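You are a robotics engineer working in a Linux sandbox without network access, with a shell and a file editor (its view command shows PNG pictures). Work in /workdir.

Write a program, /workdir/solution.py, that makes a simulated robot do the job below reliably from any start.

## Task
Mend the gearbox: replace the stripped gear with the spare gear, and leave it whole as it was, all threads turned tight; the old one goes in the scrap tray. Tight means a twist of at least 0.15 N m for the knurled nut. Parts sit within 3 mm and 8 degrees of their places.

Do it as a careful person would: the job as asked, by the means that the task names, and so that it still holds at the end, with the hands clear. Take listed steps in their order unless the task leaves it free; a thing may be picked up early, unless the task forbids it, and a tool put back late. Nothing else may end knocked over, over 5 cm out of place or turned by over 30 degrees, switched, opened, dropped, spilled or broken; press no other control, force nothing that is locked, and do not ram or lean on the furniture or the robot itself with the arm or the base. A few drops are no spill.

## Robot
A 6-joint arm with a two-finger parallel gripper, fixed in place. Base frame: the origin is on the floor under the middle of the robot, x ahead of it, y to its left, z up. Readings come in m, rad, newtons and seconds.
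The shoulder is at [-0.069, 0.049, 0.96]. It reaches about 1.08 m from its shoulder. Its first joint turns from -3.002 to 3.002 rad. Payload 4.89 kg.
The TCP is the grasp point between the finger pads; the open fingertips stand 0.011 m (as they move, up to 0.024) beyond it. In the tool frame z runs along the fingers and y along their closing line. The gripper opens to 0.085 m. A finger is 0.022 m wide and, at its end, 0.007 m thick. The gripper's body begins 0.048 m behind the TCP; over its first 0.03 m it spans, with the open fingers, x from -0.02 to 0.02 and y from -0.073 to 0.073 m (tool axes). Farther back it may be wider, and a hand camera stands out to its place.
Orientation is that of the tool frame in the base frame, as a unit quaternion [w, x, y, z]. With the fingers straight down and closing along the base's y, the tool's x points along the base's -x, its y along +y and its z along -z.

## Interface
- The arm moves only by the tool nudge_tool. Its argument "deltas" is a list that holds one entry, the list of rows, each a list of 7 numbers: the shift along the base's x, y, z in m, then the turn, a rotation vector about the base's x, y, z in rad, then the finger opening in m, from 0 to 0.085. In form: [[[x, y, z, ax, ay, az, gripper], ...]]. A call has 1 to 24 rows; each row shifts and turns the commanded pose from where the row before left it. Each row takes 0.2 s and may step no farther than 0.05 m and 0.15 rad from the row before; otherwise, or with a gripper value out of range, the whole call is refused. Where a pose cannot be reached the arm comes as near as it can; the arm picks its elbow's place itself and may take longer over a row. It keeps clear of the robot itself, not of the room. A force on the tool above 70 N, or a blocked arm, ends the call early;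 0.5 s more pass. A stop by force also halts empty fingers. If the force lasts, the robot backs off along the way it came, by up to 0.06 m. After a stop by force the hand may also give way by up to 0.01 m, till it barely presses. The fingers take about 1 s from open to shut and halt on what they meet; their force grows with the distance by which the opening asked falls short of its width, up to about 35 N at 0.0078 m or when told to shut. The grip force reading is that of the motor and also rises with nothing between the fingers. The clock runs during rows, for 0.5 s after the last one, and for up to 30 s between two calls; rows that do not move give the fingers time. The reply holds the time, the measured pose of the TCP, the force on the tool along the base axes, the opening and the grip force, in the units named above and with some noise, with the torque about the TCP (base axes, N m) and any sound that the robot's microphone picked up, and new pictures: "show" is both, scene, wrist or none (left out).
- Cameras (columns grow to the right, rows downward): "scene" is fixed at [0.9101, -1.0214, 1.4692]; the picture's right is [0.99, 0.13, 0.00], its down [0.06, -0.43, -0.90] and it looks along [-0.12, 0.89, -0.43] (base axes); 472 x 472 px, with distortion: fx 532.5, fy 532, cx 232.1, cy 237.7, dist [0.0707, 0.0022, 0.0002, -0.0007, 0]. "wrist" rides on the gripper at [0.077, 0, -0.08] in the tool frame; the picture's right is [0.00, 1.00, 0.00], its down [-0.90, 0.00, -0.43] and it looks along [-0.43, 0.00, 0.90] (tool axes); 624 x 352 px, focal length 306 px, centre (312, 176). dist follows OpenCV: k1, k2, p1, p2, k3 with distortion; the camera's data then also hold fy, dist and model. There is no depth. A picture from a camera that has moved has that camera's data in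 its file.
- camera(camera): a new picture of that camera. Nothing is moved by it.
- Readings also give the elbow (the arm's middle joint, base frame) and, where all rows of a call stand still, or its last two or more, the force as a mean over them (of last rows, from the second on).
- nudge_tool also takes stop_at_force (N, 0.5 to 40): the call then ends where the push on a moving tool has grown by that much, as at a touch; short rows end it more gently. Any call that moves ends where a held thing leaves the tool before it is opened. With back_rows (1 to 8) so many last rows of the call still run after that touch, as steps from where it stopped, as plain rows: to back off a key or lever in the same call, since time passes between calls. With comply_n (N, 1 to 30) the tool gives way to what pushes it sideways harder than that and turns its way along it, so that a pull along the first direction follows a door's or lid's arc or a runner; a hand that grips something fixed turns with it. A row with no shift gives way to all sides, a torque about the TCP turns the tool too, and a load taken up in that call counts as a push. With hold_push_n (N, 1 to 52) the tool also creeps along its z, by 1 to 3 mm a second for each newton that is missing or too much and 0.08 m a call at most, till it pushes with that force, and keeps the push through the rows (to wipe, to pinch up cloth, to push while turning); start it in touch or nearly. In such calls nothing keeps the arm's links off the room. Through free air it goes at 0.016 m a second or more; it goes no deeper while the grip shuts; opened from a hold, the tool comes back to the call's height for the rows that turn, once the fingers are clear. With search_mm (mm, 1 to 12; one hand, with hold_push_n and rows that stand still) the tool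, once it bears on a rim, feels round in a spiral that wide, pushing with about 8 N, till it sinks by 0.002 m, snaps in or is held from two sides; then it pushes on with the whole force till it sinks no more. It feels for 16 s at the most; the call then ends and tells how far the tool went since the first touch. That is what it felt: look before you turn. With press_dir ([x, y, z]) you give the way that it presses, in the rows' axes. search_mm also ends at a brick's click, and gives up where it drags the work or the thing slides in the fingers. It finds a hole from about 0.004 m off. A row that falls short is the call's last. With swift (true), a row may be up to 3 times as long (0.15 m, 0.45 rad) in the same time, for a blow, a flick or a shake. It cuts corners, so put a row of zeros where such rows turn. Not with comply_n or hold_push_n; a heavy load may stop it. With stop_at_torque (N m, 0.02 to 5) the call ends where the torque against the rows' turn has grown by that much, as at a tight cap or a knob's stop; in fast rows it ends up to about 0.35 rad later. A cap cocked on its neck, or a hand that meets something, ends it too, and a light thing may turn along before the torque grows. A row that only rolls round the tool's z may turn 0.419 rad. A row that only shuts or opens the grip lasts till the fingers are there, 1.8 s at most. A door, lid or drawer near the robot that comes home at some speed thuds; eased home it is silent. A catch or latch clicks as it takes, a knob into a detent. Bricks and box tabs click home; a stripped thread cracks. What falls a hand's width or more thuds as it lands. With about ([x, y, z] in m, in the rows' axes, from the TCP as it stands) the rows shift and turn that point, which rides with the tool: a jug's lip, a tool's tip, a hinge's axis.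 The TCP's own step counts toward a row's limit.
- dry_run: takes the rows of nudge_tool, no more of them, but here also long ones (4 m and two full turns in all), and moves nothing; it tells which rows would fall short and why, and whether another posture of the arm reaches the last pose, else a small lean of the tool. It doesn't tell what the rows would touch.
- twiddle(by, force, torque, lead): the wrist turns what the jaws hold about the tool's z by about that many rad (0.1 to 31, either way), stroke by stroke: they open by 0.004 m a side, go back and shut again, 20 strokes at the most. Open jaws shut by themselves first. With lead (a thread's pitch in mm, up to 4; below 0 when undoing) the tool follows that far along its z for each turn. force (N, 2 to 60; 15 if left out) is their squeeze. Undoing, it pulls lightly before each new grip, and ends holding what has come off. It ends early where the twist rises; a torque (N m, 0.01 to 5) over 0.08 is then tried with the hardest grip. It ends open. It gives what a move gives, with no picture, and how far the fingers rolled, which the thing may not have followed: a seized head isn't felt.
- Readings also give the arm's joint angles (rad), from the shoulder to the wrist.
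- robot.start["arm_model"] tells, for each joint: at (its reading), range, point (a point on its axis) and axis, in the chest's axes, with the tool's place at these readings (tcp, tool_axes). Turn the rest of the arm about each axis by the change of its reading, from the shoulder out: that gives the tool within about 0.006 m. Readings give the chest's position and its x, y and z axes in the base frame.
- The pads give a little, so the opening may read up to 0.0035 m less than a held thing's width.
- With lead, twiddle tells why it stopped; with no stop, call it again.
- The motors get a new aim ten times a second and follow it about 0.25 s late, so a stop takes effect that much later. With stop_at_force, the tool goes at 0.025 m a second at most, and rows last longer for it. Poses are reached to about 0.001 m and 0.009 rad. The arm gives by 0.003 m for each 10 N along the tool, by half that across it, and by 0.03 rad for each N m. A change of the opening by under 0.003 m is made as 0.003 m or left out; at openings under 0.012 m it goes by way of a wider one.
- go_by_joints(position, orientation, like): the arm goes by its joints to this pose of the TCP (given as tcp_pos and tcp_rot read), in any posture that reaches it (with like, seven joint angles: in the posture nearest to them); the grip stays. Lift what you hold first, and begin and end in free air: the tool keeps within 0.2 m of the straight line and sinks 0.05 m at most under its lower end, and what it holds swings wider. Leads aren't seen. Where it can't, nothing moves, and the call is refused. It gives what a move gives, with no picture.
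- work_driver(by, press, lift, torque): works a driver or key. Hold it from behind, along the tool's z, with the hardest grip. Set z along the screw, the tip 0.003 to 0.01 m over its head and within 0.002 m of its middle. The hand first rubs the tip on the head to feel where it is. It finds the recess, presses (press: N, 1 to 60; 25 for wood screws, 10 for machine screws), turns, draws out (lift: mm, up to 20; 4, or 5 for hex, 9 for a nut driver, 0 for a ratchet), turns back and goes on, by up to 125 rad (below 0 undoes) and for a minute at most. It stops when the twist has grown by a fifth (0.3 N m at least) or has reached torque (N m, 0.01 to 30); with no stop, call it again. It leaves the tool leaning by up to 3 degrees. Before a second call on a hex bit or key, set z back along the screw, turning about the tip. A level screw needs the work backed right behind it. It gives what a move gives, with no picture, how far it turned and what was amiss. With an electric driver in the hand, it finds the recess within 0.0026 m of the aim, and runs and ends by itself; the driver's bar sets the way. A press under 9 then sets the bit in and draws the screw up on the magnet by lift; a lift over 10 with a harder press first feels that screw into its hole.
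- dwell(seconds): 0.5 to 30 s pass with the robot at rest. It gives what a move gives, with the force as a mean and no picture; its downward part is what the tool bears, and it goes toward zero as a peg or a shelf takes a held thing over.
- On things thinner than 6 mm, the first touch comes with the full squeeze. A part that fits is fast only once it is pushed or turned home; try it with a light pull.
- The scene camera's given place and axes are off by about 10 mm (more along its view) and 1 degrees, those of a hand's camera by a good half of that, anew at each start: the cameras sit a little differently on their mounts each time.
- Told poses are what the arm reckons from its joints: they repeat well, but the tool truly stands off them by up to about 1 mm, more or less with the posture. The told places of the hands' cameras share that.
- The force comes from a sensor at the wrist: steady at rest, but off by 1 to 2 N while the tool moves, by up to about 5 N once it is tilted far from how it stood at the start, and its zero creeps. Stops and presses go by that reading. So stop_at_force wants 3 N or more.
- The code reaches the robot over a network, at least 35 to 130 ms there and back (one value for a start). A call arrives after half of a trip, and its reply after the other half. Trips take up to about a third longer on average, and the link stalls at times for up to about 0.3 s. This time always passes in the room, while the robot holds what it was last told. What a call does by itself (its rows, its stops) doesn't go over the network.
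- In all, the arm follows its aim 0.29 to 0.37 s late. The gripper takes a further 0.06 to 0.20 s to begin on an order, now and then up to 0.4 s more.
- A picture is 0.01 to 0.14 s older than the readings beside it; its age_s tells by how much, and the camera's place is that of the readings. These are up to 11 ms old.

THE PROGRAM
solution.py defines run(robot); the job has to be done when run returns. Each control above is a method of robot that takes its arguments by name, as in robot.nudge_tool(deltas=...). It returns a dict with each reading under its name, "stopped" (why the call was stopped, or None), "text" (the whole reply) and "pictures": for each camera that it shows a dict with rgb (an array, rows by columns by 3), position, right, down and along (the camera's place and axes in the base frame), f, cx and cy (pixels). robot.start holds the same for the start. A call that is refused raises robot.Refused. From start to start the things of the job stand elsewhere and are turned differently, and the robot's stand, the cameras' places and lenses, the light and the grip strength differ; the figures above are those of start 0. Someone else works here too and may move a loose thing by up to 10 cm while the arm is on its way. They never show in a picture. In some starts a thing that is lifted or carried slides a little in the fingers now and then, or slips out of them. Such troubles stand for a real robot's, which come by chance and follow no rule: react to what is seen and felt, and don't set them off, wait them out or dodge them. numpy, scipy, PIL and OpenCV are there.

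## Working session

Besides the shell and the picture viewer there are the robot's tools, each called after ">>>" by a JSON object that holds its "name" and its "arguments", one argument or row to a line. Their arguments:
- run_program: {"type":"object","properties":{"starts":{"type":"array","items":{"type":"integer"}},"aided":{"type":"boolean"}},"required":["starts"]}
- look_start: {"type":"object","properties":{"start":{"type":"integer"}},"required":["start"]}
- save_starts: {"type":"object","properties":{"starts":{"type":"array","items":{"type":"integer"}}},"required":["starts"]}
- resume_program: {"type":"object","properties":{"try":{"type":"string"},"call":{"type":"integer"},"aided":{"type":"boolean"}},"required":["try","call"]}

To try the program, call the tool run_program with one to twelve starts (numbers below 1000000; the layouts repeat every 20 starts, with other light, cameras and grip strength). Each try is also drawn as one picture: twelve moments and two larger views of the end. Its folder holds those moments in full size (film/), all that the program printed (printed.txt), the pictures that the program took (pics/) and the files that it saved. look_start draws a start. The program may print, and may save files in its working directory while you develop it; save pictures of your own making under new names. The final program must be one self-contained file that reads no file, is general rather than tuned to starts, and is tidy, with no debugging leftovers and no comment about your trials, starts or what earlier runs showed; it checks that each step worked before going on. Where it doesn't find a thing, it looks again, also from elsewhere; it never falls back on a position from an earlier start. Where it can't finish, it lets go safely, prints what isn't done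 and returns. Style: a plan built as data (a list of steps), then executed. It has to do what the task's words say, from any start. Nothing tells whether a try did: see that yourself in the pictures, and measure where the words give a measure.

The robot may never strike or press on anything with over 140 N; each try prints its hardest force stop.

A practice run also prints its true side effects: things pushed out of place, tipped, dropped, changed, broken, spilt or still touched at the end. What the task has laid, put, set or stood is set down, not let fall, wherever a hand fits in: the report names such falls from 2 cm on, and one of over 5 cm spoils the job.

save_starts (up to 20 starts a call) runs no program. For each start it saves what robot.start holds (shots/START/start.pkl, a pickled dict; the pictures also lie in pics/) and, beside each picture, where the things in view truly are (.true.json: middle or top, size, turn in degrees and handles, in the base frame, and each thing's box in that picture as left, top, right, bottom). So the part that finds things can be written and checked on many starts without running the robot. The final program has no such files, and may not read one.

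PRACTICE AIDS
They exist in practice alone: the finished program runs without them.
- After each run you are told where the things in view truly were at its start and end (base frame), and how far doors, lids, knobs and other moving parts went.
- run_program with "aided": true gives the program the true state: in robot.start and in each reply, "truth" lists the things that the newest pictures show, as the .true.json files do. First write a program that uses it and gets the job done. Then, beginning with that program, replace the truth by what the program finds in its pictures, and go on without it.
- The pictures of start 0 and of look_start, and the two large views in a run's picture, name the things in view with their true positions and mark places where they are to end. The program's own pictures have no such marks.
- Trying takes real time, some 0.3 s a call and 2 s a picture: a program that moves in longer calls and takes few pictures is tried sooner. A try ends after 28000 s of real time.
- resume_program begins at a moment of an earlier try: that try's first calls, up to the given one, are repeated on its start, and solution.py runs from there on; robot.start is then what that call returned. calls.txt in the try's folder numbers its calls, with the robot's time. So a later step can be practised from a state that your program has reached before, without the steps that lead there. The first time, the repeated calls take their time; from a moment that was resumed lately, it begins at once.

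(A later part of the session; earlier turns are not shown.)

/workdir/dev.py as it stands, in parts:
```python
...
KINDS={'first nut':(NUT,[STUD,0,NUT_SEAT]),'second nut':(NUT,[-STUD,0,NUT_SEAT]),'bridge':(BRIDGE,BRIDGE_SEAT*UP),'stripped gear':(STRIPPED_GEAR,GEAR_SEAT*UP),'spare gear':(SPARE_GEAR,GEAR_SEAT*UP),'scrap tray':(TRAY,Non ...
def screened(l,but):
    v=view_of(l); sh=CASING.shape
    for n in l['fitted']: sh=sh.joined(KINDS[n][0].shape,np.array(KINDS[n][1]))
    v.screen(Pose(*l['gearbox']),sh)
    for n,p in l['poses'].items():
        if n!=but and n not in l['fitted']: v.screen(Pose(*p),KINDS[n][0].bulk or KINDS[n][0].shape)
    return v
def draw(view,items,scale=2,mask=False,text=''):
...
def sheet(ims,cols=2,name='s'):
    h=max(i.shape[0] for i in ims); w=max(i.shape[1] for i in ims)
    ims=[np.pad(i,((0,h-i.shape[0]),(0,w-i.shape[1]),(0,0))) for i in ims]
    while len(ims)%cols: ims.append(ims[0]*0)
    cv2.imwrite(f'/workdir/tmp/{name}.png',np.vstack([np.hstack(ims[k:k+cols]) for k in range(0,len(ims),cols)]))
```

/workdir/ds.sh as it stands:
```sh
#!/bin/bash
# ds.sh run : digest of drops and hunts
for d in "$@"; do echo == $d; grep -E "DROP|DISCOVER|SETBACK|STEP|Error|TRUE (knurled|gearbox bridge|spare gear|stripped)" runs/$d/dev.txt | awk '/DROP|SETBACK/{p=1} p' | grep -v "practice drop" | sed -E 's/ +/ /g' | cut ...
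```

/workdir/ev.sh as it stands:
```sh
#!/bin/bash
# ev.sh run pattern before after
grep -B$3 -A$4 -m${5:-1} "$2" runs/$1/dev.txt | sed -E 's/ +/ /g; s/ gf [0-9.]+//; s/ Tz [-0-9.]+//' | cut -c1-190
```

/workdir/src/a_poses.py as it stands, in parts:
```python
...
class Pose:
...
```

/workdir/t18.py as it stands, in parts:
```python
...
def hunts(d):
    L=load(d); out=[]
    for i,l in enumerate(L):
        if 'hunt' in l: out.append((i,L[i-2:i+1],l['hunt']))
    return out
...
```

>>> {"name": "run_program", "arguments": {
  "starts": [81,84,87,90,93,99],
  "aided": true
}}

```text
start 81: the program ran to its end; ended at 640 s after 356 calls; force stops 0; side effects: none; picture: runs/022_start81/film.png
truly, at the start (base frame, m): gearbox middle [0.621, 0.579, 0.789], turned -20.0 degrees; metal gear middle [0.646, 0.57, 0.798], turned -20.0 degrees; spare gear middle [0.809, 0.48, 0.771], turned -34.0 degrees; gearbox bridge middle [0.621, 0.579, 0.815], turned -20.0 degrees; knurled nut middle [0.559, 0.602, 0.826], turned -20.0 degrees; knurled nut middle [0.683, 0.557, 0.826], turned -20.0 degrees; stripped gear middle [0.621, 0.579, 0.799], turned -20.0 degrees; scrap top [0.501, 0.784, 0.754], turned -68.0 degrees
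truly, at the end (base frame, m): gearbox middle [0.621, 0.579, 0.789], turned -20.0 degrees; black gear middle [0.595, 0.589, 0.798], turned -20.0 degrees; metal gear middle [0.646, 0.57, 0.798], turned -20.0 degrees; spare gear middle [0.809, 0.48, 0.771], turned -34.0 degrees; gearbox bridge middle [0.621, 0.636, 0.761], turned -8.0 degrees; knurled nut middle [0.517, 0.673, 0.757], turned -88.0 degrees; knurled nut middle [0.723, 0.511, 0.757], turned -37.0 degrees; stripped gear middle [0.621, 0.579, 0.799], turned -23.0 degrees; scrap top [0.501, 0.784, 0.754], turned -68.0 degrees; spares block middle [0.809, 0.48, 0.761], turned -34.0 degrees
truly, parts that move: brass wool slides from 0 (shut) to 12 (open) mm: -0 at the start, -0 to -0 on the way, -0 at the end
Trying to lift off the bridge: practice drop.
Trying to lift off the bridge: the fingers met something on the way down.
Trying to lift off the bridge: the fingers met something on the way down.
Trying to lift off the bridge: the fingers met something on the way down.
Trying to lift off the bridge: the fingers met something on the way down.
Trying to lift off the bridge: the fingers met something on the way down.
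Trying to lift off the bridge: the fingers met something on the way down.
Trying to lift off the bridge: the fingers did not shut on it.
Not done: lift off the bridge; put the stripped gear in the scrap tray; put the spare gear on the axle; put the bridge back; screw the first nut tight; screw the second nut tight; take the hand away.
times [48, 158, 272, 631, 640]

start 84: the program ran to its end; ended at 1404 s after 919 calls; force stops 0; side effects: gb worn was dropped, not set down; picture: runs/022_start84/film.png
truly, at the start (base frame, m): gearbox middle [0.725, 0.414, 0.789], turned -21.0 degrees; metal gear middle [0.75, 0.404, 0.798], turned -21.0 degrees; spare gear middle [0.847, 0.327, 0.771], turned -41.0 degrees; gearbox bridge middle [0.725, 0.414, 0.815], turned -21.0 degrees; knurled nut middle [0.664, 0.438, 0.826], turned -21.0 degrees; knurled nut middle [0.787, 0.39, 0.826], turned -21.0 degrees; stripped gear middle [0.725, 0.414, 0.799], turned -21.0 degrees
truly, at the end (base frame, m): gearbox middle [0.725, 0.414, 0.789], turned -21.0 degrees; black gear middle [0.7, 0.424, 0.798], turned -21.0 degrees; metal gear middle [0.75, 0.405, 0.798], turned -21.0 degrees; spare gear middle [0.847, 0.327, 0.771], turned -41.0 degrees; gearbox bridge middle [0.72, 0.309, 0.754], turned -21.0 degrees; knurled nut middle [0.521, 0.472, 0.757], turned 6.0 degrees; knurled nut middle [0.584, 0.499, 0.757], turned 25.0 degrees; stripped gear middle [0.722, 0.561, 0.761], turned 21.0 degrees; scrap top [0.556, 0.606, 0.754], turned -27.0 degrees; spares block middle [0.847, 0.327, 0.761], turned -41.0 degrees; lamp circuit board middle [0.809, 0.57, 0.761], turned -54.0 degrees; pliers middle [0.913, 0.442, 0.758], turned -28.0 degrees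; scrap tray middle [0.556, 0.606, 0.762], turned -27.0 degrees; solder reel middle [0.735, 0.63, 0.761], turned -45.0 degrees
truly, parts that move: brass wool slides from 0 (shut) to 12 (open) mm: -0 at the start, -0 to -0 on the way, -0 at the end; rover switch turns from -10 (shut) to 10 (open) degrees: -10 at the start, -10 to -10 on the way, -10 at the end
Trying to unscrew the first nut: practice drop.
Trying to unscrew the second nut: practice drop.
Trying to put the stripped gear in the scrap tray: practice drop.
Trying to put the stripped gear in the scrap tray: the stripped gear is out of reach.
Trying to put the stripped gear in the scrap tray: the stripped gear is out of reach.
Trying to put the stripped gear in the scrap tray: it is out of reach.
Trying to put the stripped gear in the scrap tray: the fingers did not shut on it.
Trying to put the stripped gear in the scrap tray: the fingers did not shut on it.
Trying to put the stripped gear in the scrap tray: the fingers did not shut on it.
Trying to put the stripped gear in the scrap tray: the fingers did not shut on it.
Not done: put the stripped gear in the scrap tray; put the spare gear on the axle; put the bridge back; screw the first nut tight; screw the second nut tight; take the hand away.
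times [47, 334, 633, 659, 1396, 1404]

start 87: the program ran to its end; ended at 623 s after 672 calls; force stops 0; side effects: none; picture: runs/022_start87/film.png
truly, at the start (base frame, m): gearbox middle [0.667, 0.338, 0.789], turned -57.0 degrees; black gear middle [0.653, 0.361, 0.798], turned -57.0 degrees; metal gear middle [0.682, 0.315, 0.798], turned -57.0 degrees; spare gear middle [0.857, 0.248, 0.771], turned -34.0 degrees; gearbox bridge middle [0.667, 0.338, 0.815], turned -57.0 degrees; knurled nut middle [0.631, 0.394, 0.826], turned -57.0 degrees; knurled nut middle [0.703, 0.282, 0.826], turned -57.0 degrees; stripped gear middle [0.667, 0.338, 0.799], turned -57.0 degrees; scrap top [0.557, 0.59, 0.754], turned -73.0 degrees; spares block middle [0.857, 0.248, 0.761], turned -34.0 degrees
truly, at the end (base frame, m): gearbox middle [0.667, 0.338, 0.789], turned -57.0 degrees; black gear middle [0.653, 0.36, 0.798], turned -57.0 degrees; metal gear middle [0.682, 0.315, 0.798], turned -57.0 degrees; spare gear middle [0.857, 0.248, 0.771], turned -34.0 degrees; gearbox bridge middle [0.667, 0.338, 0.815], turned -57.0 degrees; knurled nut middle [0.632, 0.393, 0.826], turned -57.0 degrees; knurled nut middle [0.712, 0.341, 0.765], turned 102.0 degrees; stripped gear middle [0.667, 0.338, 0.799], turned -57.0 degrees; scrap top [0.557, 0.59, 0.754], turned -73.0 degrees; lamp circuit board middle [0.809, 0.499, 0.761], turned -54.0 degrees; spares block middle [0.857, 0.248, 0.761], turned -34.0 degrees; solder reel middle [0.735, 0.559, 0.761], turned -45.0 degrees; pliers middle [0.913, 0.371, 0.758], turned -28.0 degrees; scrap tray middle [0.557, 0.59, 0.762], turned -73.0 degrees
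truly, parts that move: brass wool slides from 0 (shut) to 12 (open) mm: -0 at the start, -0 to -0 on the way, -0 at the end
Trying to unscrew the first nut: practice drop.
Trying to unscrew the first nut: the fingers met something on the way down.
Trying to unscrew the first nut: the fingers met something on the way down.
Trying to unscrew the first nut: the fingers met something on the way down.
Trying to unscrew the first nut: the fingers met something on the way down.
Trying to unscrew the first nut: the fingers met something on the way down.
Trying to unscrew the first nut: it is out of reach.
Trying to unscrew the first nut: it is out of reach.
Not done: unscrew the first nut; unscrew the second nut; lift off the bridge; put the stripped gear in the scrap tray; put the spare gear on the axle; put the bridge back; screw the first nut tight; screw the second nut tight; take the hand away.
times [44, 584, 623]

start 90: the program ran to its end; ended at 862 s after 1119 calls; force stops 0; side effects: gb nut1 on the floor; picture: runs/022_start90/film.png
truly, at the start (base frame, m): gearbox middle [0.632, 0.521, 0.789], turned -70.0 degrees; metal gear middle [0.642, 0.496, 0.798], turned -70.0 degrees; spare gear middle [0.81, 0.434, 0.771], turned -47.0 degrees; gearbox bridge middle [0.632, 0.521, 0.815], turned -70.0 degrees; knurled nut middle [0.61, 0.583, 0.826], turned -70.0 degrees; knurled nut middle [0.655, 0.459, 0.826], turned -70.0 degrees; stripped gear middle [0.632, 0.521, 0.799], turned -70.0 degrees
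truly, at the end (base frame, m): gearbox middle [0.633, 0.521, 0.789], turned -70.0 degrees; black gear middle [0.623, 0.546, 0.798], turned -70.0 degrees; metal gear middle [0.642, 0.496, 0.798], turned -70.0 degrees; spare gear middle [0.81, 0.434, 0.771], turned -47.0 degrees; gearbox bridge middle [0.633, 0.521, 0.815], turned -70.0 degrees; knurled nut middle [0.61, 0.583, 0.826], turned -70.0 degrees; stripped gear middle [0.633, 0.521, 0.799], turned -70.0 degrees; scrap top [0.507, 0.692, 0.754], turned -77.0 degrees; spares block middle [0.81, 0.434, 0.761], turned -47.0 degrees; scrap tray middle [0.507, 0.692, 0.762], turned -77.0 degrees; pliers middle [0.842, 0.583, 0.758], turned -28.0 degrees; lamp circuit board middle [0.739, 0.711, 0.761], turned -54.0 degrees
truly, parts that move: brass wool slides from 0 (shut) to 12 (open) mm: -0 at the start, -0 to -0 on the way, -0 at the end; rover switch turns from -10 (shut) to 10 (open) degrees: -10 at the start, -10 to -10 on the way, -10 at the end; caster ball turns from 0 (shut) to 360 (open) degrees: 0 at the start, 0 to 0 on the way, 0 at the end
Trying to unscrew the first nut: practice drop.
Trying to unscrew the first nut: it is out of reach.
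Trying to unscrew the first nut: it is out of reach.
Trying to unscrew the first nut: the first nut is out of reach.
Trying to unscrew the first nut: it is out of reach.
Trying to unscrew the first nut: it is out of reach.
Trying to unscrew the first nut: it is out of reach.
Trying to unscrew the first nut: the first nut is out of reach.
Not done: unscrew the first nut; unscrew the second nut; lift off the bridge; put the stripped gear in the scrap tray; put the spare gear on the axle; put the bridge back; screw the first nut tight; screw the second nut tight; take the hand away.
times [44, 841, 862]

start 93: the program ran to its end; ended at 1703 s after 874 calls; force stops 0; side effects: none; picture: runs/022_start93/film.png
truly, at the start (base frame, m): gearbox middle [0.623, 0.37, 0.789], turned -36.0 degrees; black gear middle [0.601, 0.386, 0.798], turned -36.0 degrees; metal gear middle [0.644, 0.354, 0.798], turned -36.0 degrees; spare gear middle [0.77, 0.299, 0.771], turned -76.0 degrees; gearbox bridge middle [0.623, 0.37, 0.815], turned -36.0 degrees; knurled nut middle [0.569, 0.409, 0.826], turned -36.0 degrees; knurled nut middle [0.676, 0.331, 0.826], turned -36.0 degrees; stripped gear middle [0.623, 0.37, 0.799], turned -36.0 degrees; scrap top [0.496, 0.574, 0.754], turned -37.0 degrees; scrap tray middle [0.496, 0.574, 0.762], turned -37.0 degrees; spares block middle [0.77, 0.299, 0.761], turned -76.0 degrees
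truly, at the end (base frame, m): gearbox middle [0.622, 0.369, 0.789], turned -37.0 degrees; black gear middle [0.6, 0.385, 0.798], turned -37.0 degrees; metal gear middle [0.643, 0.353, 0.798], turned -37.0 degrees; spare gear middle [0.622, 0.369, 0.799], turned 154.0 degrees; gearbox bridge middle [0.622, 0.369, 0.815], turned -37.0 degrees; knurled nut middle [0.569, 0.409, 0.826], turned 46.0 degrees; knurled nut middle [0.675, 0.329, 0.826], turned 41.0 degrees; stripped gear middle [0.494, 0.576, 0.765], turned 50.0 degrees; scrap top [0.494, 0.577, 0.754], turned -38.0 degrees; spares block middle [0.771, 0.299, 0.761], turned -76.0 degrees; pliers middle [0.842, 0.442, 0.758], turned -28.0 degrees; lamp circuit board middle [0.739, 0.569, 0.761], turned -54.0 degrees; solder reel middle [0.665, 0.629, 0.761], turned -45.0 degrees; scrap tray middle [0.494, 0.577, 0.762], turned -38.0 degrees
truly, parts that move: brass wool slides from 0 (shut) to 12 (open) mm: -0 at the start, -0 to -0 on the way, -0 at the end
Trying to unscrew the first nut: practice drop.
Trying to unscrew the second nut: practice drop.
Trying to lift off the bridge: practice drop.
Trying to lift off the bridge: the fingers met something on the way down.
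Trying to put the spare gear on the axle: practice drop.
Trying to put the spare gear on the axle: the spare gear does not stand up.
Trying to put the bridge back: the bridge has slid in the fingers.
Trying to put the bridge back: it slipped out of the fingers.
The gearbox is mended.
times [50, 313, 578, 675, 706, 1367, 1472, 1585, 1697, 1703]

start 99: the program ran to its end; ended at 1086 s after 635 calls; force stops 0; side effects: none; picture: runs/022_start99/film.png
truly, at the start (base frame, m): gearbox middle [0.652, 0.52, 0.789], turned 4.0 degrees; black gear middle [0.625, 0.518, 0.798], turned 4.0 degrees; metal gear middle [0.679, 0.521, 0.798], turned 4.0 degrees; spare gear middle [0.802, 0.401, 0.771], turned -57.0 degrees; gearbox bridge middle [0.652, 0.52, 0.815], turned 4.0 degrees; knurled nut middle [0.586, 0.515, 0.826], turned 4.0 degrees; knurled nut middle [0.718, 0.524, 0.826], turned 4.0 degrees; stripped gear middle [0.652, 0.52, 0.799], turned 4.0 degrees; scrap top [0.497, 0.767, 0.754], turned -40.0 degrees; spares block middle [0.802, 0.401, 0.761], turned -57.0 degrees; gearbox leaflet middle [0.984, 0.178, 0.883], turned -45.0 degrees
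truly, at the end (base frame, m): gearbox middle [0.653, 0.521, 0.789], turned 3.0 degrees; black gear middle [0.626, 0.52, 0.798], turned 3.0 degrees; metal gear middle [0.68, 0.523, 0.798], turned 3.0 degrees; spare gear middle [0.653, 0.521, 0.799], turned -35.0 degrees; gearbox bridge middle [0.652, 0.521, 0.815], turned -177.0 degrees; knurled nut middle [0.587, 0.517, 0.826], turned -139.0 degrees; knurled nut middle [0.719, 0.525, 0.826], turned -87.0 degrees; stripped gear middle [0.5, 0.77, 0.767], turned -25.0 degrees; scrap top [0.497, 0.767, 0.754], turned -40.0 degrees; spares block middle [0.802, 0.401, 0.761], turned -57.0 degrees; pliers middle [0.842, 0.583, 0.758], turned -28.0 degrees; lamp circuit board middle [0.739, 0.711, 0.761], turned -54.0 degrees
truly, parts that move: brass wool slides from 0 (shut) to 12 (open) mm: -0 at the start, -0 to -0 on the way, -0 at the end; rover switch turns from -10 (shut) to 10 (open) degrees: -10 at the start, -10 to -10 on the way, -10 at the end
Trying to unscrew the second nut: practice drop.
Trying to lift off the bridge: practice drop.
Trying to put the stripped gear in the scrap tray: practice drop.
Trying to screw the second nut tight: the second nut is no longer where it was.
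The gearbox is mended.
times [43, 150, 436, 614, 724, 799, 846, 956, 1080, 1086]
```

```bash
cd /workdir; ./ds.sh 022_start81 | cut -c1-170 | head -50; ./ds.sh 022_start84 | awk '/scrap tray/{p=1} p' | head -50;  ./ds.sh 022_start87 | head -40
```

```text
== 022_start81
[290.5] DROP bridge
[301.9] TRUE gearbox bridge (0.621, 0.636, 0.761) -8.0 14 
[311.4] DISCOVER bridge at [648.2, 641.2, 749.7] 1.37@7 1.24@15 1.17@68 -> [621.5, 636.5, 759.8] 6.4s
[330.0] SETBACK the fingers met something on the way down
[337.0] TRUE stripped gear (0.621, 0.579, 0.799) -27.0 0 
[346.5] DISCOVER bridge at [621.1, 636.2, 749.7] 0.92@14 0.89@65 0.84@65 -> [621.0, 634.5, 765.1] 6.3s
[368.9] DISCOVER bridge at [721.1, 636.2, 749.7] 1.35@6 1.30@17 1.16@6 -> [621.1, 636.4, 760.6] 6.0s
[385.9] SETBACK the fingers met something on the way down
[392.9] TRUE stripped gear (0.621, 0.579, 0.799) -24.0 0 
[402.4] DISCOVER bridge at [620.8, 636.0, 749.7] 0.94@18 0.87@65 0.85@18 -> [620.7, 634.3, 765.7] 6.3s
[424.8] DISCOVER bridge at [720.8, 636.0, 749.7] 1.38@6 1.33@15 1.15@7 -> [621.1, 636.6, 759.9] 6.5s
[443.9] SETBACK the fingers met something on the way down
[460.6] DISCOVER bridge at [620.8, 636.3, 749.7] 0.98@13 0.97@68 0.87@68 -> [621.3, 634.9, 763.3] 6.2s
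[482.9] DISCOVER bridge at [720.8, 636.3, 749.7] 1.34@7 1.17@18 1.05@6 -> [621.0, 636.6, 760.2] 5.9s
[498.8] SETBACK the fingers met something on the way down
[516.9] DISCOVER bridge at [620.7, 636.2, 749.7] 0.87@65 0.86@68 0.84@18 -> [600.6, 640.8, 778.9] 6.0s
[539.1] DISCOVER bridge at [720.7, 636.2, 749.7] 1.38@6 1.34@17 1.18@5 -> [621.3, 636.6, 760.5] 6.7s
[557.8] SETBACK the fingers met something on the way down
[564.8] TRUE stripped gear (0.621, 0.579, 0.799) -23.0 0 
[574.3] DISCOVER bridge at [621.0, 636.3, 749.7] 1.19@5 0.86@68 0.83@35 -> [621.8, 636.4, 759.5] 6.3s
[593.5] SETBACK the fingers met something on the way down
[610.3] DISCOVER bridge at [621.5, 636.5, 749.7] 1.04@68 0.89@65 0.84@18 -> [616.2, 639.9, 775.5] 6.5s
[631.2] SETBACK the fingers did not shut on it
[631.2] STEP take the hand away
[659.4] STEP put the stripped gear in the scrap tray
[674.6] DROP stripped gear
[685.0] TRUE stripped gear (0.722, 0.561, 0.761) 21.0 0 
[694.1] DISCOVER stripped gear at [621.9, 503.4, 749.6] 0.30@146 0.29@147 0.29@27 -> [585.1, 497.6, 761.8] 89.4s
[742.5] DISCOVER stripped gear at [846.1, 653.8, 749.6] 0.44@61 0.44@61 0.42@68 -> [847.5, 641.0, 767.5] 67.8s
[742.5] SETBACK the stripped gear is out of reach
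[792.9] DISCOVER stripped gear at [842.8, 632.7, 749.6] 0.47@68 0.46@68 0.45@61 -> [833.5, 654.9, 768.8] 66.0s
[792.9] SETBACK the stripped gear is out of reach
[843.2] DISCOVER stripped gear at [824.1, 650.8, 749.6] 0.43@58 0.39@64 0.38@64 -> [832.1, 656.5, 767.4] 66.7s
[885.6] DISCOVER stripped gear at [542.3, 470.6, 749.6] 0.30@61 0.27@57 0.27@139 -> [535.6, 549.8, 769.8] 87.8s
[929.8] DISCOVER stripped gear at [782.6, 452.2, 749.6] 0.37@112 0.37@68 0.36@61 -> [851.8, 442.3, 766.7] 75.1s
[973.2] DISCOVER stripped gear at [787.6, 305.4, 749.6] 0.40@140 0.39@27 0.38@27 -> [820.5, 330.1, 761.9] 73.6s
[1008.4] SETBACK it is out of reach
[1029.3] DISCOVER stripped gear at [824.1, 650.8, 749.6] 0.43@61 0.41@118 0.39@117 -> [832.2, 656.4, 768.0] 68.6s
[1071.6] DISCOVER stripped gear at [542.3, 471.3, 749.6] 0.28@61 0.28@141 0.28@142 -> [538.6, 548.7, 769.2] 90.4s
[1115.7] DISCOVER stripped gear at [547.8, 802.5, 749.6] 0.62@67 0.60@67 0.59@66 -> [481.6, 841.1, 768.1] 94.8s
[1159.4] DISCOVER stripped gear at [475.1, 833.3, 749.6] 0.67@65 0.65@65 0.64@65 -> [471.3, 846.1, 770.8] 95.0s
[1202.8] SETBACK the fingers did not shut on it
[1220.7] DISCOVER stripped gear at [466.5, 843.5, 749.6] 0.65@65 0.65@65 0.64@65 -> [471.0, 846.7, 770.0] 93.8s
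[1264.2] SETBACK the fingers did not shut on it
[1282.3] DISCOVER stripped gear at [465.4, 844.9, 749.6] 0.68@63 0.67@65 0.66@65 -> [469.5, 848.2, 768.7] 88.1s
[1329.4] SETBACK the fingers did not shut on it
[1347.7] DISCOVER stripped gear at [464.0, 846.0, 749.6] 0.67@65 0.67@65 0.66@65 -> [469.5, 847.9, 769.2] 87.7s
[1395.8] SETBACK the fingers did not shut on it
[1395.8] STEP take the hand away
== 022_start87
[140.0] DROP first nut
[149.8] TRUE knurled nut (0.712, 0.341, 0.765) 102.0 0 
[158.5] DISCOVER first nut at [742.2, 326.1, 749.7] 0.71@1 0.70@1 0.70@1 -> [712.2, 340.1, 765.8] 10.9s
[179.3] SETBACK the fingers met something on the way down
[193.1] DISCOVER first nut at [712.3, 340.2, 749.7] 0.59@6 0.57@2 0.57@4 -> [712.6, 339.7, 765.2] 10.6s
[213.5] SETBACK the fingers met something on the way down
[227.5] DISCOVER first nut at [713.4, 339.4, 749.7] 0.59@6 0.58@1 0.57@21 -> [712.0, 339.2, 765.5] 11.8s
[249.2] SETBACK the fingers met something on the way down
[263.6] DISCOVER first nut at [711.8, 338.4, 749.7] 0.59@7 0.59@29 0.59@4 -> [712.8, 339.7, 765.6] 11.3s
[285.4] SETBACK the fingers met something on the way down
[299.4] DISCOVER first nut at [713.7, 339.9, 749.7] 0.44@23 0.42@26 0.42@31 -> [713.8, 341.9, 765.1] 13.6s
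[330.6] DISCOVER first nut at [969.8, 445.5, 749.7] 0.48@61 0.48@61 0.45@63 -> [940.3, 467.8, 760.6] 14.0s
[361.5] DISCOVER first nut at [934.1, 465.6, 749.7] 0.50@61 0.49@117 0.47@57 -> [869.2, 521.8, 760.6] 14.9s
[391.8] DISCOVER first nut at [864.6, 517.1, 749.7] 0.53@55 0.46@60 0.45@57 -> [889.0, 547.3, 759.4] 26.3s
[428.6] SETBACK the fingers met something on the way down
[446.0] DISCOVER first nut at [884.6, 543.1, 749.7] 0.36@129 0.33@134 0.32@127 -> [934.5, 608.0, 763.1] 29.2s
[494.7] DISCOVER first nut at [984.6, 543.1, 749.7] 0.49@39 0.42@134 0.42@140 -> [1035.5, 608.9, 759.1] 21.0s
[494.7] SETBACK it is out of reach
[536.5] DISCOVER first nut at [884.6, 543.1, 749.7] 0.42@46 0.37@55 0.33@47 -> [938.5, 602.4, 759.8] 29.7s
[584.4] DISCOVER first nut at [934.9, 598.4, 749.7] 0.62@38 0.62@38 0.58@36 -> [988.5, 659.3, 760.3] 30.8s
[584.4] SETBACK it is out of reach
[584.4] STEP take the hand away
```

```bash
cd /workdir; cat > t29.py <<'E'
from t18 import *
ims=[]
for a in sys.argv[1:]:
    d,k=a.split(':'); i,ls,h=hunts(d)[int(k)]; kind=KINDS[h['part']][0]
    for l in ls:
        v=screened(l,h['part']); ims.append(draw(v,[(kind.shape,Pose(*h['found']))],1,text=a))
sheet(ims,3)
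E
python - <<'E'
from t18 import *
for d in ('022_start81','022_start84','022_start87'):
  print(d,[(i,h['part'],(h['middle'][:2]*1000).round().tolist()) for i,(j,ls,h) in enumerate(hunts(d))])
E
python t29.py 022_start81:0 022_start87:0 022_start87:5 022_start87:7
```

```text
022_start81 [(0, 'bridge', [648.0, 641.0]), (1, 'bridge', [621.0, 636.0]), (2, 'bridge', [721.0, 636.0]), (3, 'bridge', [621.0, 636.0]), (4, 'bridge', [721.0, 636.0]), (5, 'bridge', [621.0, 636.0]), (6, 'bridge', [721.0, 636.0]), (7, 'bridge', [621.0, 636.0]), (8, 'bridge', [721.0, 636.0]), (9, 'bridge', [621.0, 636.0]), (10, 'bridge', [621.0, 636.0])]
022_start84 [(0, 'first nut', [749.0, 310.0]), (1, 'first nut', [602.0, 424.0]), (2, 'first nut', [588.0, 448.0]), (3, 'second nut', [615.0, 431.0]), (4, 'second nut', [551.0, 437.0]), (5, 'second nut', [544.0, 449.0]), (6, 'stripped gear', [622.0, 503.0]), (7, 'stripped gear', [846.0, 654.0]), (8, 'stripped gear', [843.0, 633.0]), (9, 'stripped gear', [824.0, 651.0]), (10, 'stripped gear', [542.0, 471.0]), (11, 'stripped gear', [783.0, 452.0]), (12, 'stripped gear', [788.0, 305.0]), (13, 'stripped gear', [824.0, 651.0]), (14, 'stripped gear', [542.0, 471.0]), (15, 'stripped gear', [548.0, 803.0]), (16, 'stripped gear', [475.0, 833.0]), (17, 'stripped gear', [466.0, 844.0]), (18, 'stripped gear', [465.0, 845.0]), (19, 'stripped gear', [464.0, 846.0])]
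022_start87 [(0, 'first nut', [742.0, 326.0]), (1, 'first nut', [712.0, 340.0]), (2, 'first nut', [713.0, 339.0]), (3, 'first nut', [712.0, 338.0]), (4, 'first nut', [714.0, 340.0]), (5, 'first nut', [970.0, 446.0]), (6, 'first nut', [934.0, 466.0]), (7, 'first nut', [865.0, 517.0]), (8, 'first nut', [885.0, 543.0]), (9, 'first nut', [985.0, 543.0]), (10, 'first nut', [885.0, 543.0]), (11, 'first nut', [935.0, 598.0])]
```

View /workdir/tmp/s.png

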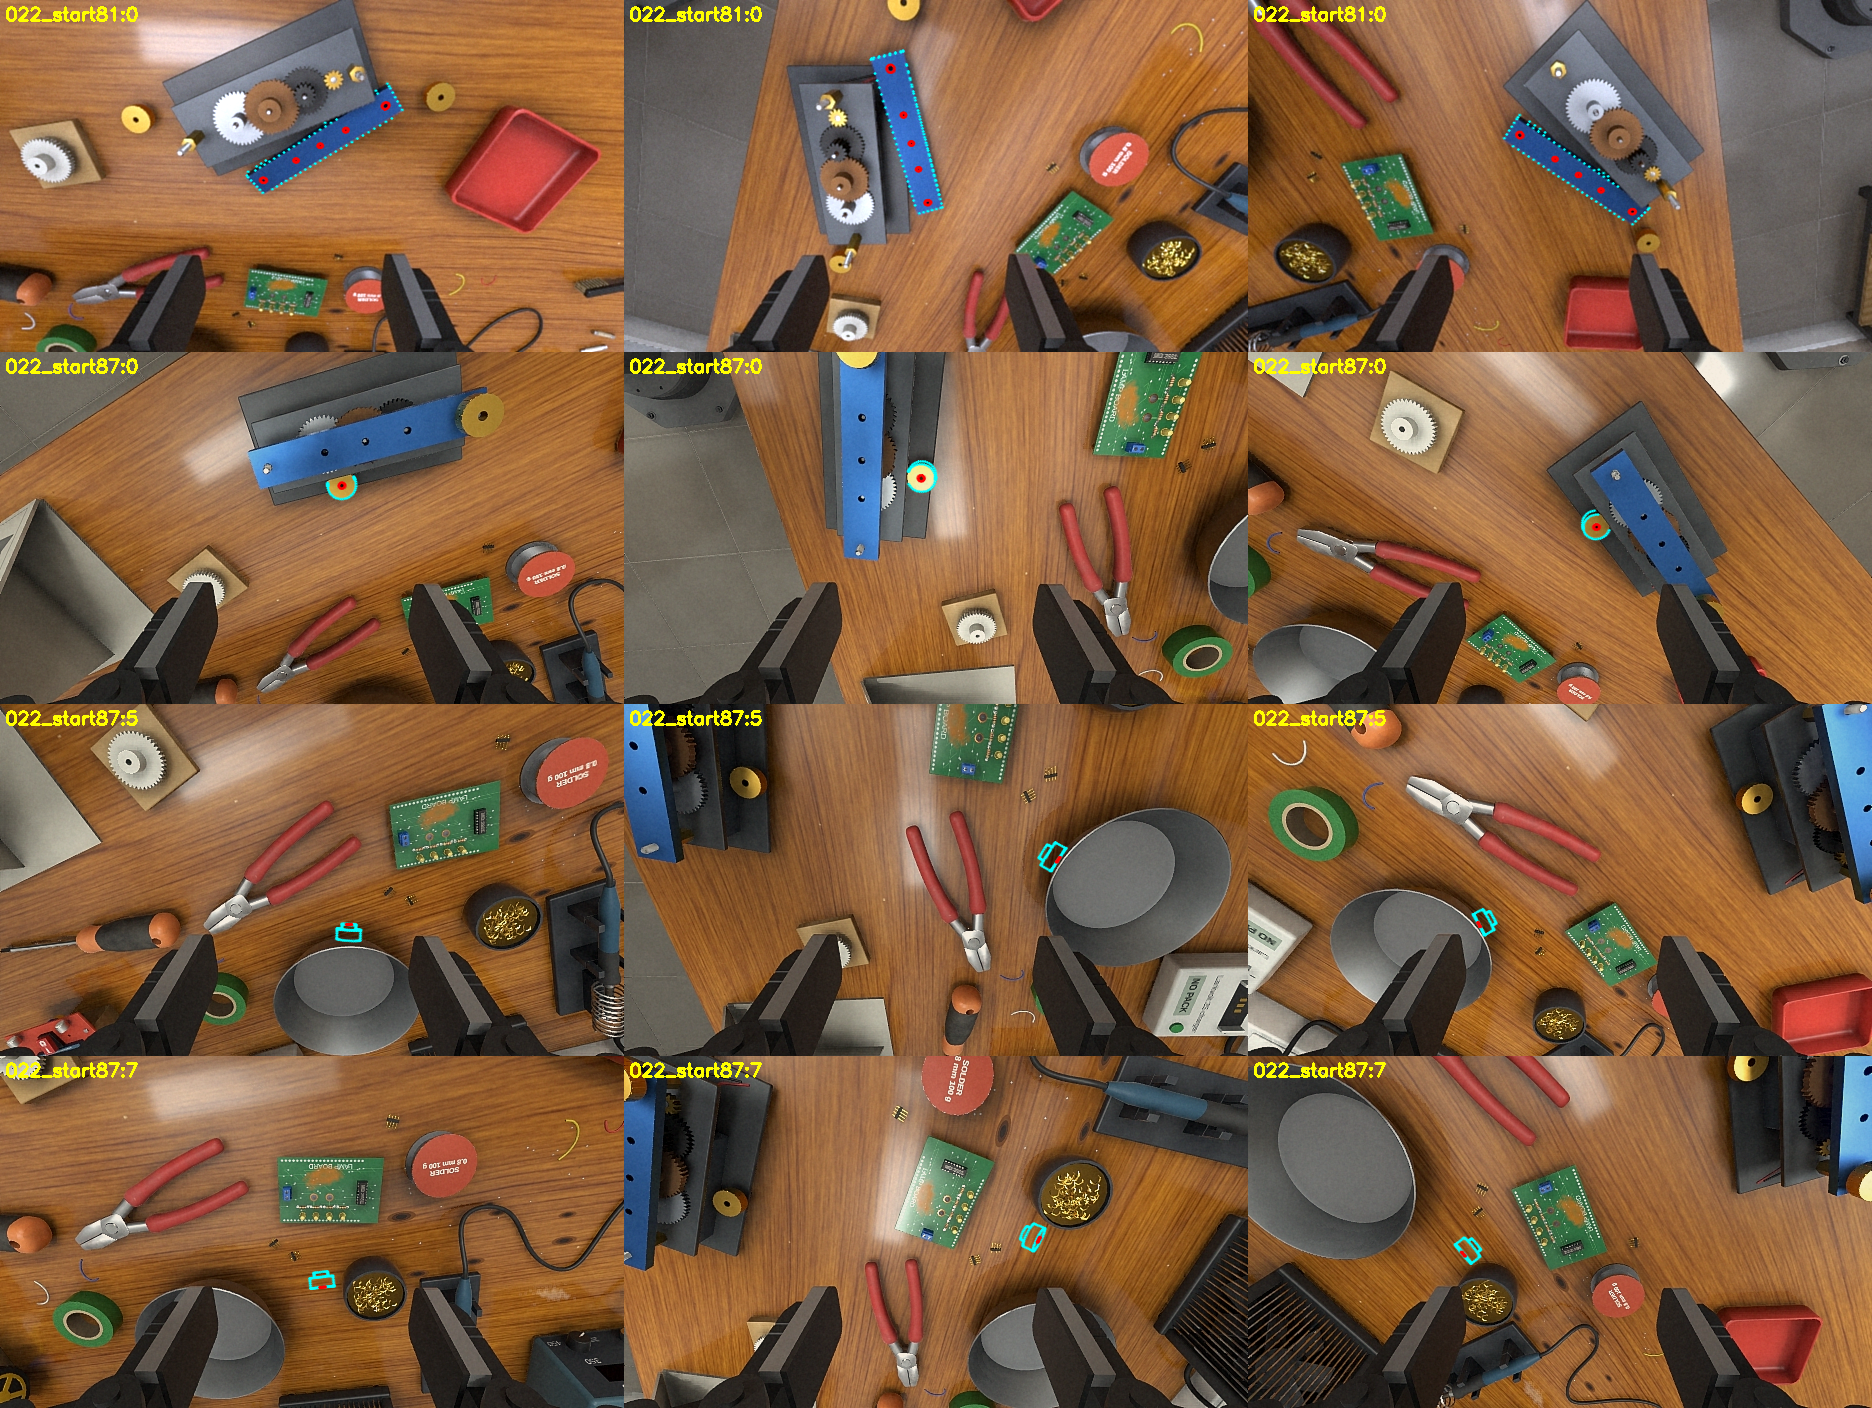

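```bash
cd /workdir; ./ev.sh 022_start87 "met something" 7 1 4; echo; ./ev.sh 022_start81 "met something" 4 1 3; for f in $(grep -l "slipped out" runs/*/dev.txt); do echo $f; grep -B3 -A14 "SETBACK it slipped out" $f | grep -E "left the tool|TRUE|DROP" | sed -E 's/ +/ /g' | cut -c1-150 | head -8; done
```

```text
[158.5] picture<look<look_from<hunt [740.2, 296.4, 949.7] q7 -1.278 w 0.07 F [-0.2, 1.1, -0.6] 
[158.5] LOOK 15 look_from<hunt<take<remove 
[158.5] TRUE blue wire offcut (1.032, 0.35, 0.751) None None 
[158.5] DISCOVER first nut at [742.2, 326.1, 749.7] 0.71@1 0.70@1 0.70@1 -> [712.2, 340.1, 765.8] 10.9s
[173.3] travel<travel<pick_up_fallen<take [713.6, 341.2, 913.4] q7 -0.216 w 0.07 F [0.4, 0.2, -0.2] 
[178.0] feel<reach_round<pick_up_fallen<take [714.4, 340.6, 816.2] q7 -0.216 w 0.038 F [0.6, 0.4, -0.5] 
[179.3] feel<reach_round<pick_up_fallen<take [714.0, 340.6, 809.3] q7 -0.216 w 0.038 F [-0.5, 0.5, 0.8] stopped in row 4: the force on the tool changed by as much as was aske
[179.3] SETBACK the fingers met something on the way down
[180.4] open<let_go<recover [714.0, 340.6, 809.3] q7 -0.216 w 0.052 F [-0.3, 0.5, -0.1] 
--
[192.2] travel<travel<look_from<hunt [713.1, 310.0, 950.1] q7 -1.344 w 0.07 F [0.5, 0.6, -0.9] 
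[193.1] picture<look<look_from<hunt [713.1, 310.0, 950.1] q7 -1.342 w 0.07 F [0.1, 0.7, -0.8] 
[193.1] LOOK 18 look_from<hunt<take<remove 
[193.1] DISCOVER first nut at [712.3, 340.2, 749.7] 0.59@6 0.57@2 0.57@4 -> [712.6, 339.7, 765.2] 10.6s
[207.6] travel<travel<pick_up_fallen<take [714.5, 340.9, 913.4] q7 -0.192 w 0.07 F [-0.1, 0.1, -0.1] 
[212.3] feel<reach_round<pick_up_fallen<take [714.0, 340.7, 815.6] q7 -0.195 w 0.038 F [0.0, 0.5, -0.2] 
[213.5] feel<reach_round<pick_up_fallen<take [713.9, 340.5, 809.5] q7 -0.195 w 0.038 F [-0.6, 0.9, 0.5] stopped in row 4: the force on the tool changed by as much as was aske
[213.5] SETBACK the fingers met something on the way down
[214.8] open<let_go<recover [714.0, 340.5, 809.5] q7 -0.195 w 0.052 F [-0.4, 0.2, -0.2] 
--
[226.6] travel<travel<look_from<hunt [713.3, 308.9, 949.9] q7 -1.337 w 0.07 F [0.4, 0.9, -0.9] 
[227.5] picture<look<look_from<hunt [713.3, 309.1, 949.0] q7 -1.337 w 0.07 F [0.4, 0.5, -0.7] 
[227.5] LOOK 21 look_from<hunt<take<remove 
[227.5] DISCOVER first nut at [713.4, 339.4, 749.7] 0.59@6 0.58@1 0.57@21 -> [712.0, 339.2, 765.5] 11.8s
[243.2] travel<travel<pick_up_fallen<take [718.0, 346.9, 914.3] q7 -0.426 w 0.07 F [0.3, 0.8, -1.2] 
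[247.9] feel<reach_round<pick_up_fallen<take [718.5, 345.3, 814.4] q7 -0.429 w 0.0376 F [-0.3, 0.8, -1.0] 
[249.2] feel<reach_round<pick_up_fallen<take [718.6, 345.4, 806.6] q7 -0.431 w 0.038 F [0.5, 1.0, -0.3] stopped in row 4: the force on the tool changed by as much as was aske
[249.2] SETBACK the fingers met something on the way down
[250.4] open<let_go<recover [718.6, 345.5, 806.5] q7 -0.426 w 0.052 F [-0.5, 1.2, -1.0] 
--
[262.8] travel<travel<look_from<hunt [713.1, 308.4, 949.6] q7 -1.337 w 0.07 F [0.1, 0.7, -0.9] 
[263.6] picture<look<look_from<hunt [713.1, 308.5, 949.5] q7 -1.333 w 0.07 F [0.2, 0.6, -0.6] 
[263.6] LOOK 24 look_from<hunt<take<remove 
[263.6] DISCOVER first nut at [711.8, 338.4, 749.7] 0.59@7 0.59@29 0.59@4 -> [712.8, 339.7, 765.6] 11.3s
[279.5] travel<travel<pick_up_fallen<take [714.3, 340.2, 913.0] q7 0.129 w 0.07 F [0.0, 0.2, 0.1] 
[284.2] feel<reach_round<pick_up_fallen<take [714.9, 339.8, 816.4] q7 0.127 w 0.038 F [0.5, 0.3, 0.1] 
[285.4] feel<reach_round<pick_up_fallen<take [714.9, 339.9, 810.2] q7 0.129 w 0.038 F [0.5, 0.8, 1.0] stopped in row 3: the force on the tool changed by as much as was aske
[285.4] SETBACK the fingers met something on the way down
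[286.7] open<let_go<recover [714.8, 339.8, 810.1] q7 0.127 w 0.052 F [0.3, 0.4, -0.2] 

[311.4] DISCOVER bridge at [648.2, 641.2, 749.7] 1.37@7 1.24@15 1.17@68 -> [621.5, 636.5, 759.8] 6.4s
[323.7] travel<travel<pick_up_fallen<take [623.9, 636.1, 913.3] q7 0.805 w 0.0699 F [0.2, 0.4, 0.0] 
[328.9] feel<reach_round<pick_up_fallen<take [623.6, 636.2, 809.1] q7 0.803 w 0.04 F [0.0, 0.9, 2.3] 
[330.0] feel<reach_round<pick_up_fallen<take [623.7, 636.5, 808.7] q7 0.803 w 0.0396 F [0.6, 1.9, 1.7] stopped in row 2: the force on the tool changed by as much as was aske
[330.0] SETBACK the fingers met something on the way down
[331.4] open<let_go<recover [623.6, 637.2, 809.2] q7 0.803 w 0.0536 F [0.3, 3.2, 1.1] 
--
[368.9] LOOK 27 look_from<hunt<take<remove 
[368.9] DISCOVER bridge at [721.1, 636.2, 749.7] 1.35@6 1.30@17 1.16@6 -> [621.1, 636.4, 760.6] 6.0s
[380.7] travel<travel<pick_up_fallen<take [621.4, 636.7, 913.3] q7 0.827 w 0.0696 F [0.1, 0.2, -0.2] 
[385.9] feel<reach_round<pick_up_fallen<take [620.9, 636.1, 810.1] q7 0.826 w 0.0396 F [-0.2, 0.9, 1.3] stopped in row 21: the force on the tool changed by as much as was ask
[385.9] SETBACK the fingers met something on the way down
[387.3] open<let_go<recover [620.2, 636.7, 809.8] q7 0.826 w 0.0536 F [-0.6, 3.4, -0.3] 
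--
[424.8] DISCOVER bridge at [720.8, 636.0, 749.7] 1.38@6 1.33@15 1.15@7 -> [621.1, 636.6, 759.9] 6.5s
[437.4] travel<travel<pick_up_fallen<take [620.2, 627.2, 913.0] q7 0.728 w 0.0696 F [0.1, 0.2, 1.4] 
[442.6] feel<reach_round<pick_up_fallen<take [627.0, 635.5, 808.5] q7 0.723 w 0.0396 F [0.3, 0.8, 2.0] 
[443.9] feel<reach_round<pick_up_fallen<take [627.4, 636.0, 805.8] q7 0.724 w 0.0396 F [0.9, 2.1, 1.6] stopped in row 3: the force on the tool changed by as much as was aske
[443.9] SETBACK the fingers met something on the way down
[445.3] open<let_go<recover [627.5, 635.5, 806.3] q7 0.723 w 0.054 F [0.5, 2.9, 1.7] 
runs/015_start40/dev.txt
[150.2] travel<travel<set_down<put_aside [815.6, 294.2, 875.5] q7 -0.342 w 0.0 gf 17.9 F [-0.1, 0.2, -0.1] Tz 0.01 stopped in row 19: the held thing l
[155.6] TRUE black gear (0.721, 0.466, 0.798) -66.0 0 
[155.6] TRUE knurled nut (0.815, 0.293, 0.757) 167.0 0 
runs/015_start55/dev.txt
[1033.7] TRUE gearbox bridge (0.727, 0.58, 0.854) -26.0 0 in hand [-0.0, 0.0, -19.6]
[1036.5] travel<travel<look_from<search [689.2, 548.3, 968.2] q7 -0.105 w 0.0 gf 19.4 F [0.4, 0.6, -0.1] Tz -0.01 stopped in row 9: the held thing lef
[1043.1] TRUE metal gear (0.751, 0.566, 0.798) -25.0 0 
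[1043.1] TRUE spare gear (0.726, 0.578, 0.799) -143.0 0 
[1043.1] TRUE gearbox bridge (0.729, 0.511, 0.789) 77.0 152 
runs/017_start65/dev.txt
[251.0] TRUE stripped gear (0.657, 0.553, 0.799) -67.0 0 
[254.4] travel<travel<set_down<put_aside [623.1, 634.0, 874.1] q7 -2.293 w 0.0 gf 34.7 F [0.8, -0.1, -0.9] Tz 0.02 stopped in row 5: the held thing le
[265.5] TRUE knurled nut (0.632, 0.614, 0.831) -70.0 0 
runs/017_start67/dev.txt
[145.2] feel<set_down<put_aside<remove [742.5, 231.9, 875.2] q7 -1.471 w 0.0 gf 25.3 F [1.0, 0.4, 0.5] Tz 0.01 stopped in row 1: the held thing left t
[150.0] TRUE knurled nut (0.742, 0.258, 0.762) -178.0 90 
[150.0] TRUE gearbox leaflet (1.033, 0.007, 0.883) -43.0 0 
runs/017_start69/dev.txt
[354.6] TRUE rover switch (1.206, 0.259, 0.802) None None 
[359.1] travel<travel<look_from<sight_gearbox [857.7, 282.3, 888.0] q7 -0.101 w 0.0 gf 30.5 F [0.9, -0.2, 0.5] Tz 0.0 stopped in row 5: the held thing
[364.3] TRUE spare gear (0.863, 0.276, 0.771) -50.0 0 
[585.3] TRUE knurled nut (0.849, 0.372, 0.758) -13.0 0 in hand [1.4, 0.7, -18.5]
[588.3] travel<travel<look_from<sight_gearbox [850.3, 372.6, 863.7] q7 -2.484 w 0.0 gf 30.8 F [0.0, -0.1, 0.6] Tz 0.01 stopped in row 5: the held thin
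[597.0] TRUE knurled nut (0.858, 0.335, 0.757) 38.0 180 
[891.6] TRUE knurled nut (0.868, 0.373, 0.758) -32.0 180 in hand [-0.4, 0.3, -16.1]
[895.3] travel<travel<look_from<sight_gearbox [842.4, 374.6, 880.0] q7 -0.518 w 0.0 gf 19.9 F [-0.6, 0.0, 0.4] Tz 0.0 stopped in row 8: the held thing
runs/017_start78/dev.txt
[558.0] TRUE knurled nut (0.608, 0.556, 0.758) -132.0 0 in hand [0.2, 0.2, -17.5]
[561.0] travel<travel<look_from<sight_gearbox [607.6, 556.0, 854.0] q7 1.187 w 0.0 gf 27.3 F [-0.8, -0.4, -0.6] Tz 0.0 stopped in row 4: the held thin
[566.7] TRUE knurled nut (0.605, 0.552, 0.757) -139.0 0 
runs/021_start81/dev.txt
[252.9] TRUE stripped gear (0.621, 0.58, 0.799) -20.0 0 
[258.5] travel<travel<set_down<put_aside [543.4, 681.6, 875.7] q7 -0.949 w 0.0 gf 17.3 F [-0.7, 0.7, 0.1] Tz 0.0 stopped in row 14: the held thing lef
[264.3] TRUE knurled nut (0.562, 0.686, 0.76) -79.0 43 
[264.3] TRUE yellow wire offcut (0.618, 0.884, 0.751) None None 
[264.3] TRUE red wire offcut (0.59, 0.904, 0.751) None None 
[268.2] TRUE board brush (0.467, 1.013, 0.755) -37.0 7 
runs/021_start93/dev.txt
[402.7] travel<travel<set_down<put_aside [910.6, 414.8, 804.0] q7 2.239 w 0.0 gf 27.8 F [0.1, -1.0, 0.5] Tz 0.01 stopped in row 1: the held thing left
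[411.8] TRUE pliers (0.849, 0.437, 0.758) -20.0 1 
[525.0] travel<travel<set_down<put_aside [700.9, 455.9, 924.7] q7 -1.089 w 0.0 gf 30.0 F [1.4, -1.7, -0.6] Tz -0.06 stopped in row 11: the held thing 
[531.4] TRUE pliers (0.792, 0.502, 0.771) -110.0 20 
runs/022_start93/dev.txt
[1391.5] TRUE gearbox bridge (0.598, 0.336, 0.851) 143.0 0 in hand [-0.6, 0.1, -23.4]
[1396.5] feel<set_down<put_aside<recover [688.2, 444.7, 840.5] q7 -1.812 w 0.0 gf 29.1 F [0.4, -1.5, -0.4] Tz 0.02 stopped in row 8: the held thing le
[1403.5] TRUE gearbox bridge (0.68, 0.438, 0.754) 128.0 0 
```

```bash
cd /workdir; python t29.py 022_start84:6 022_start84:7 022_start84:11 022_start84:16
```

```text
(no output)
```

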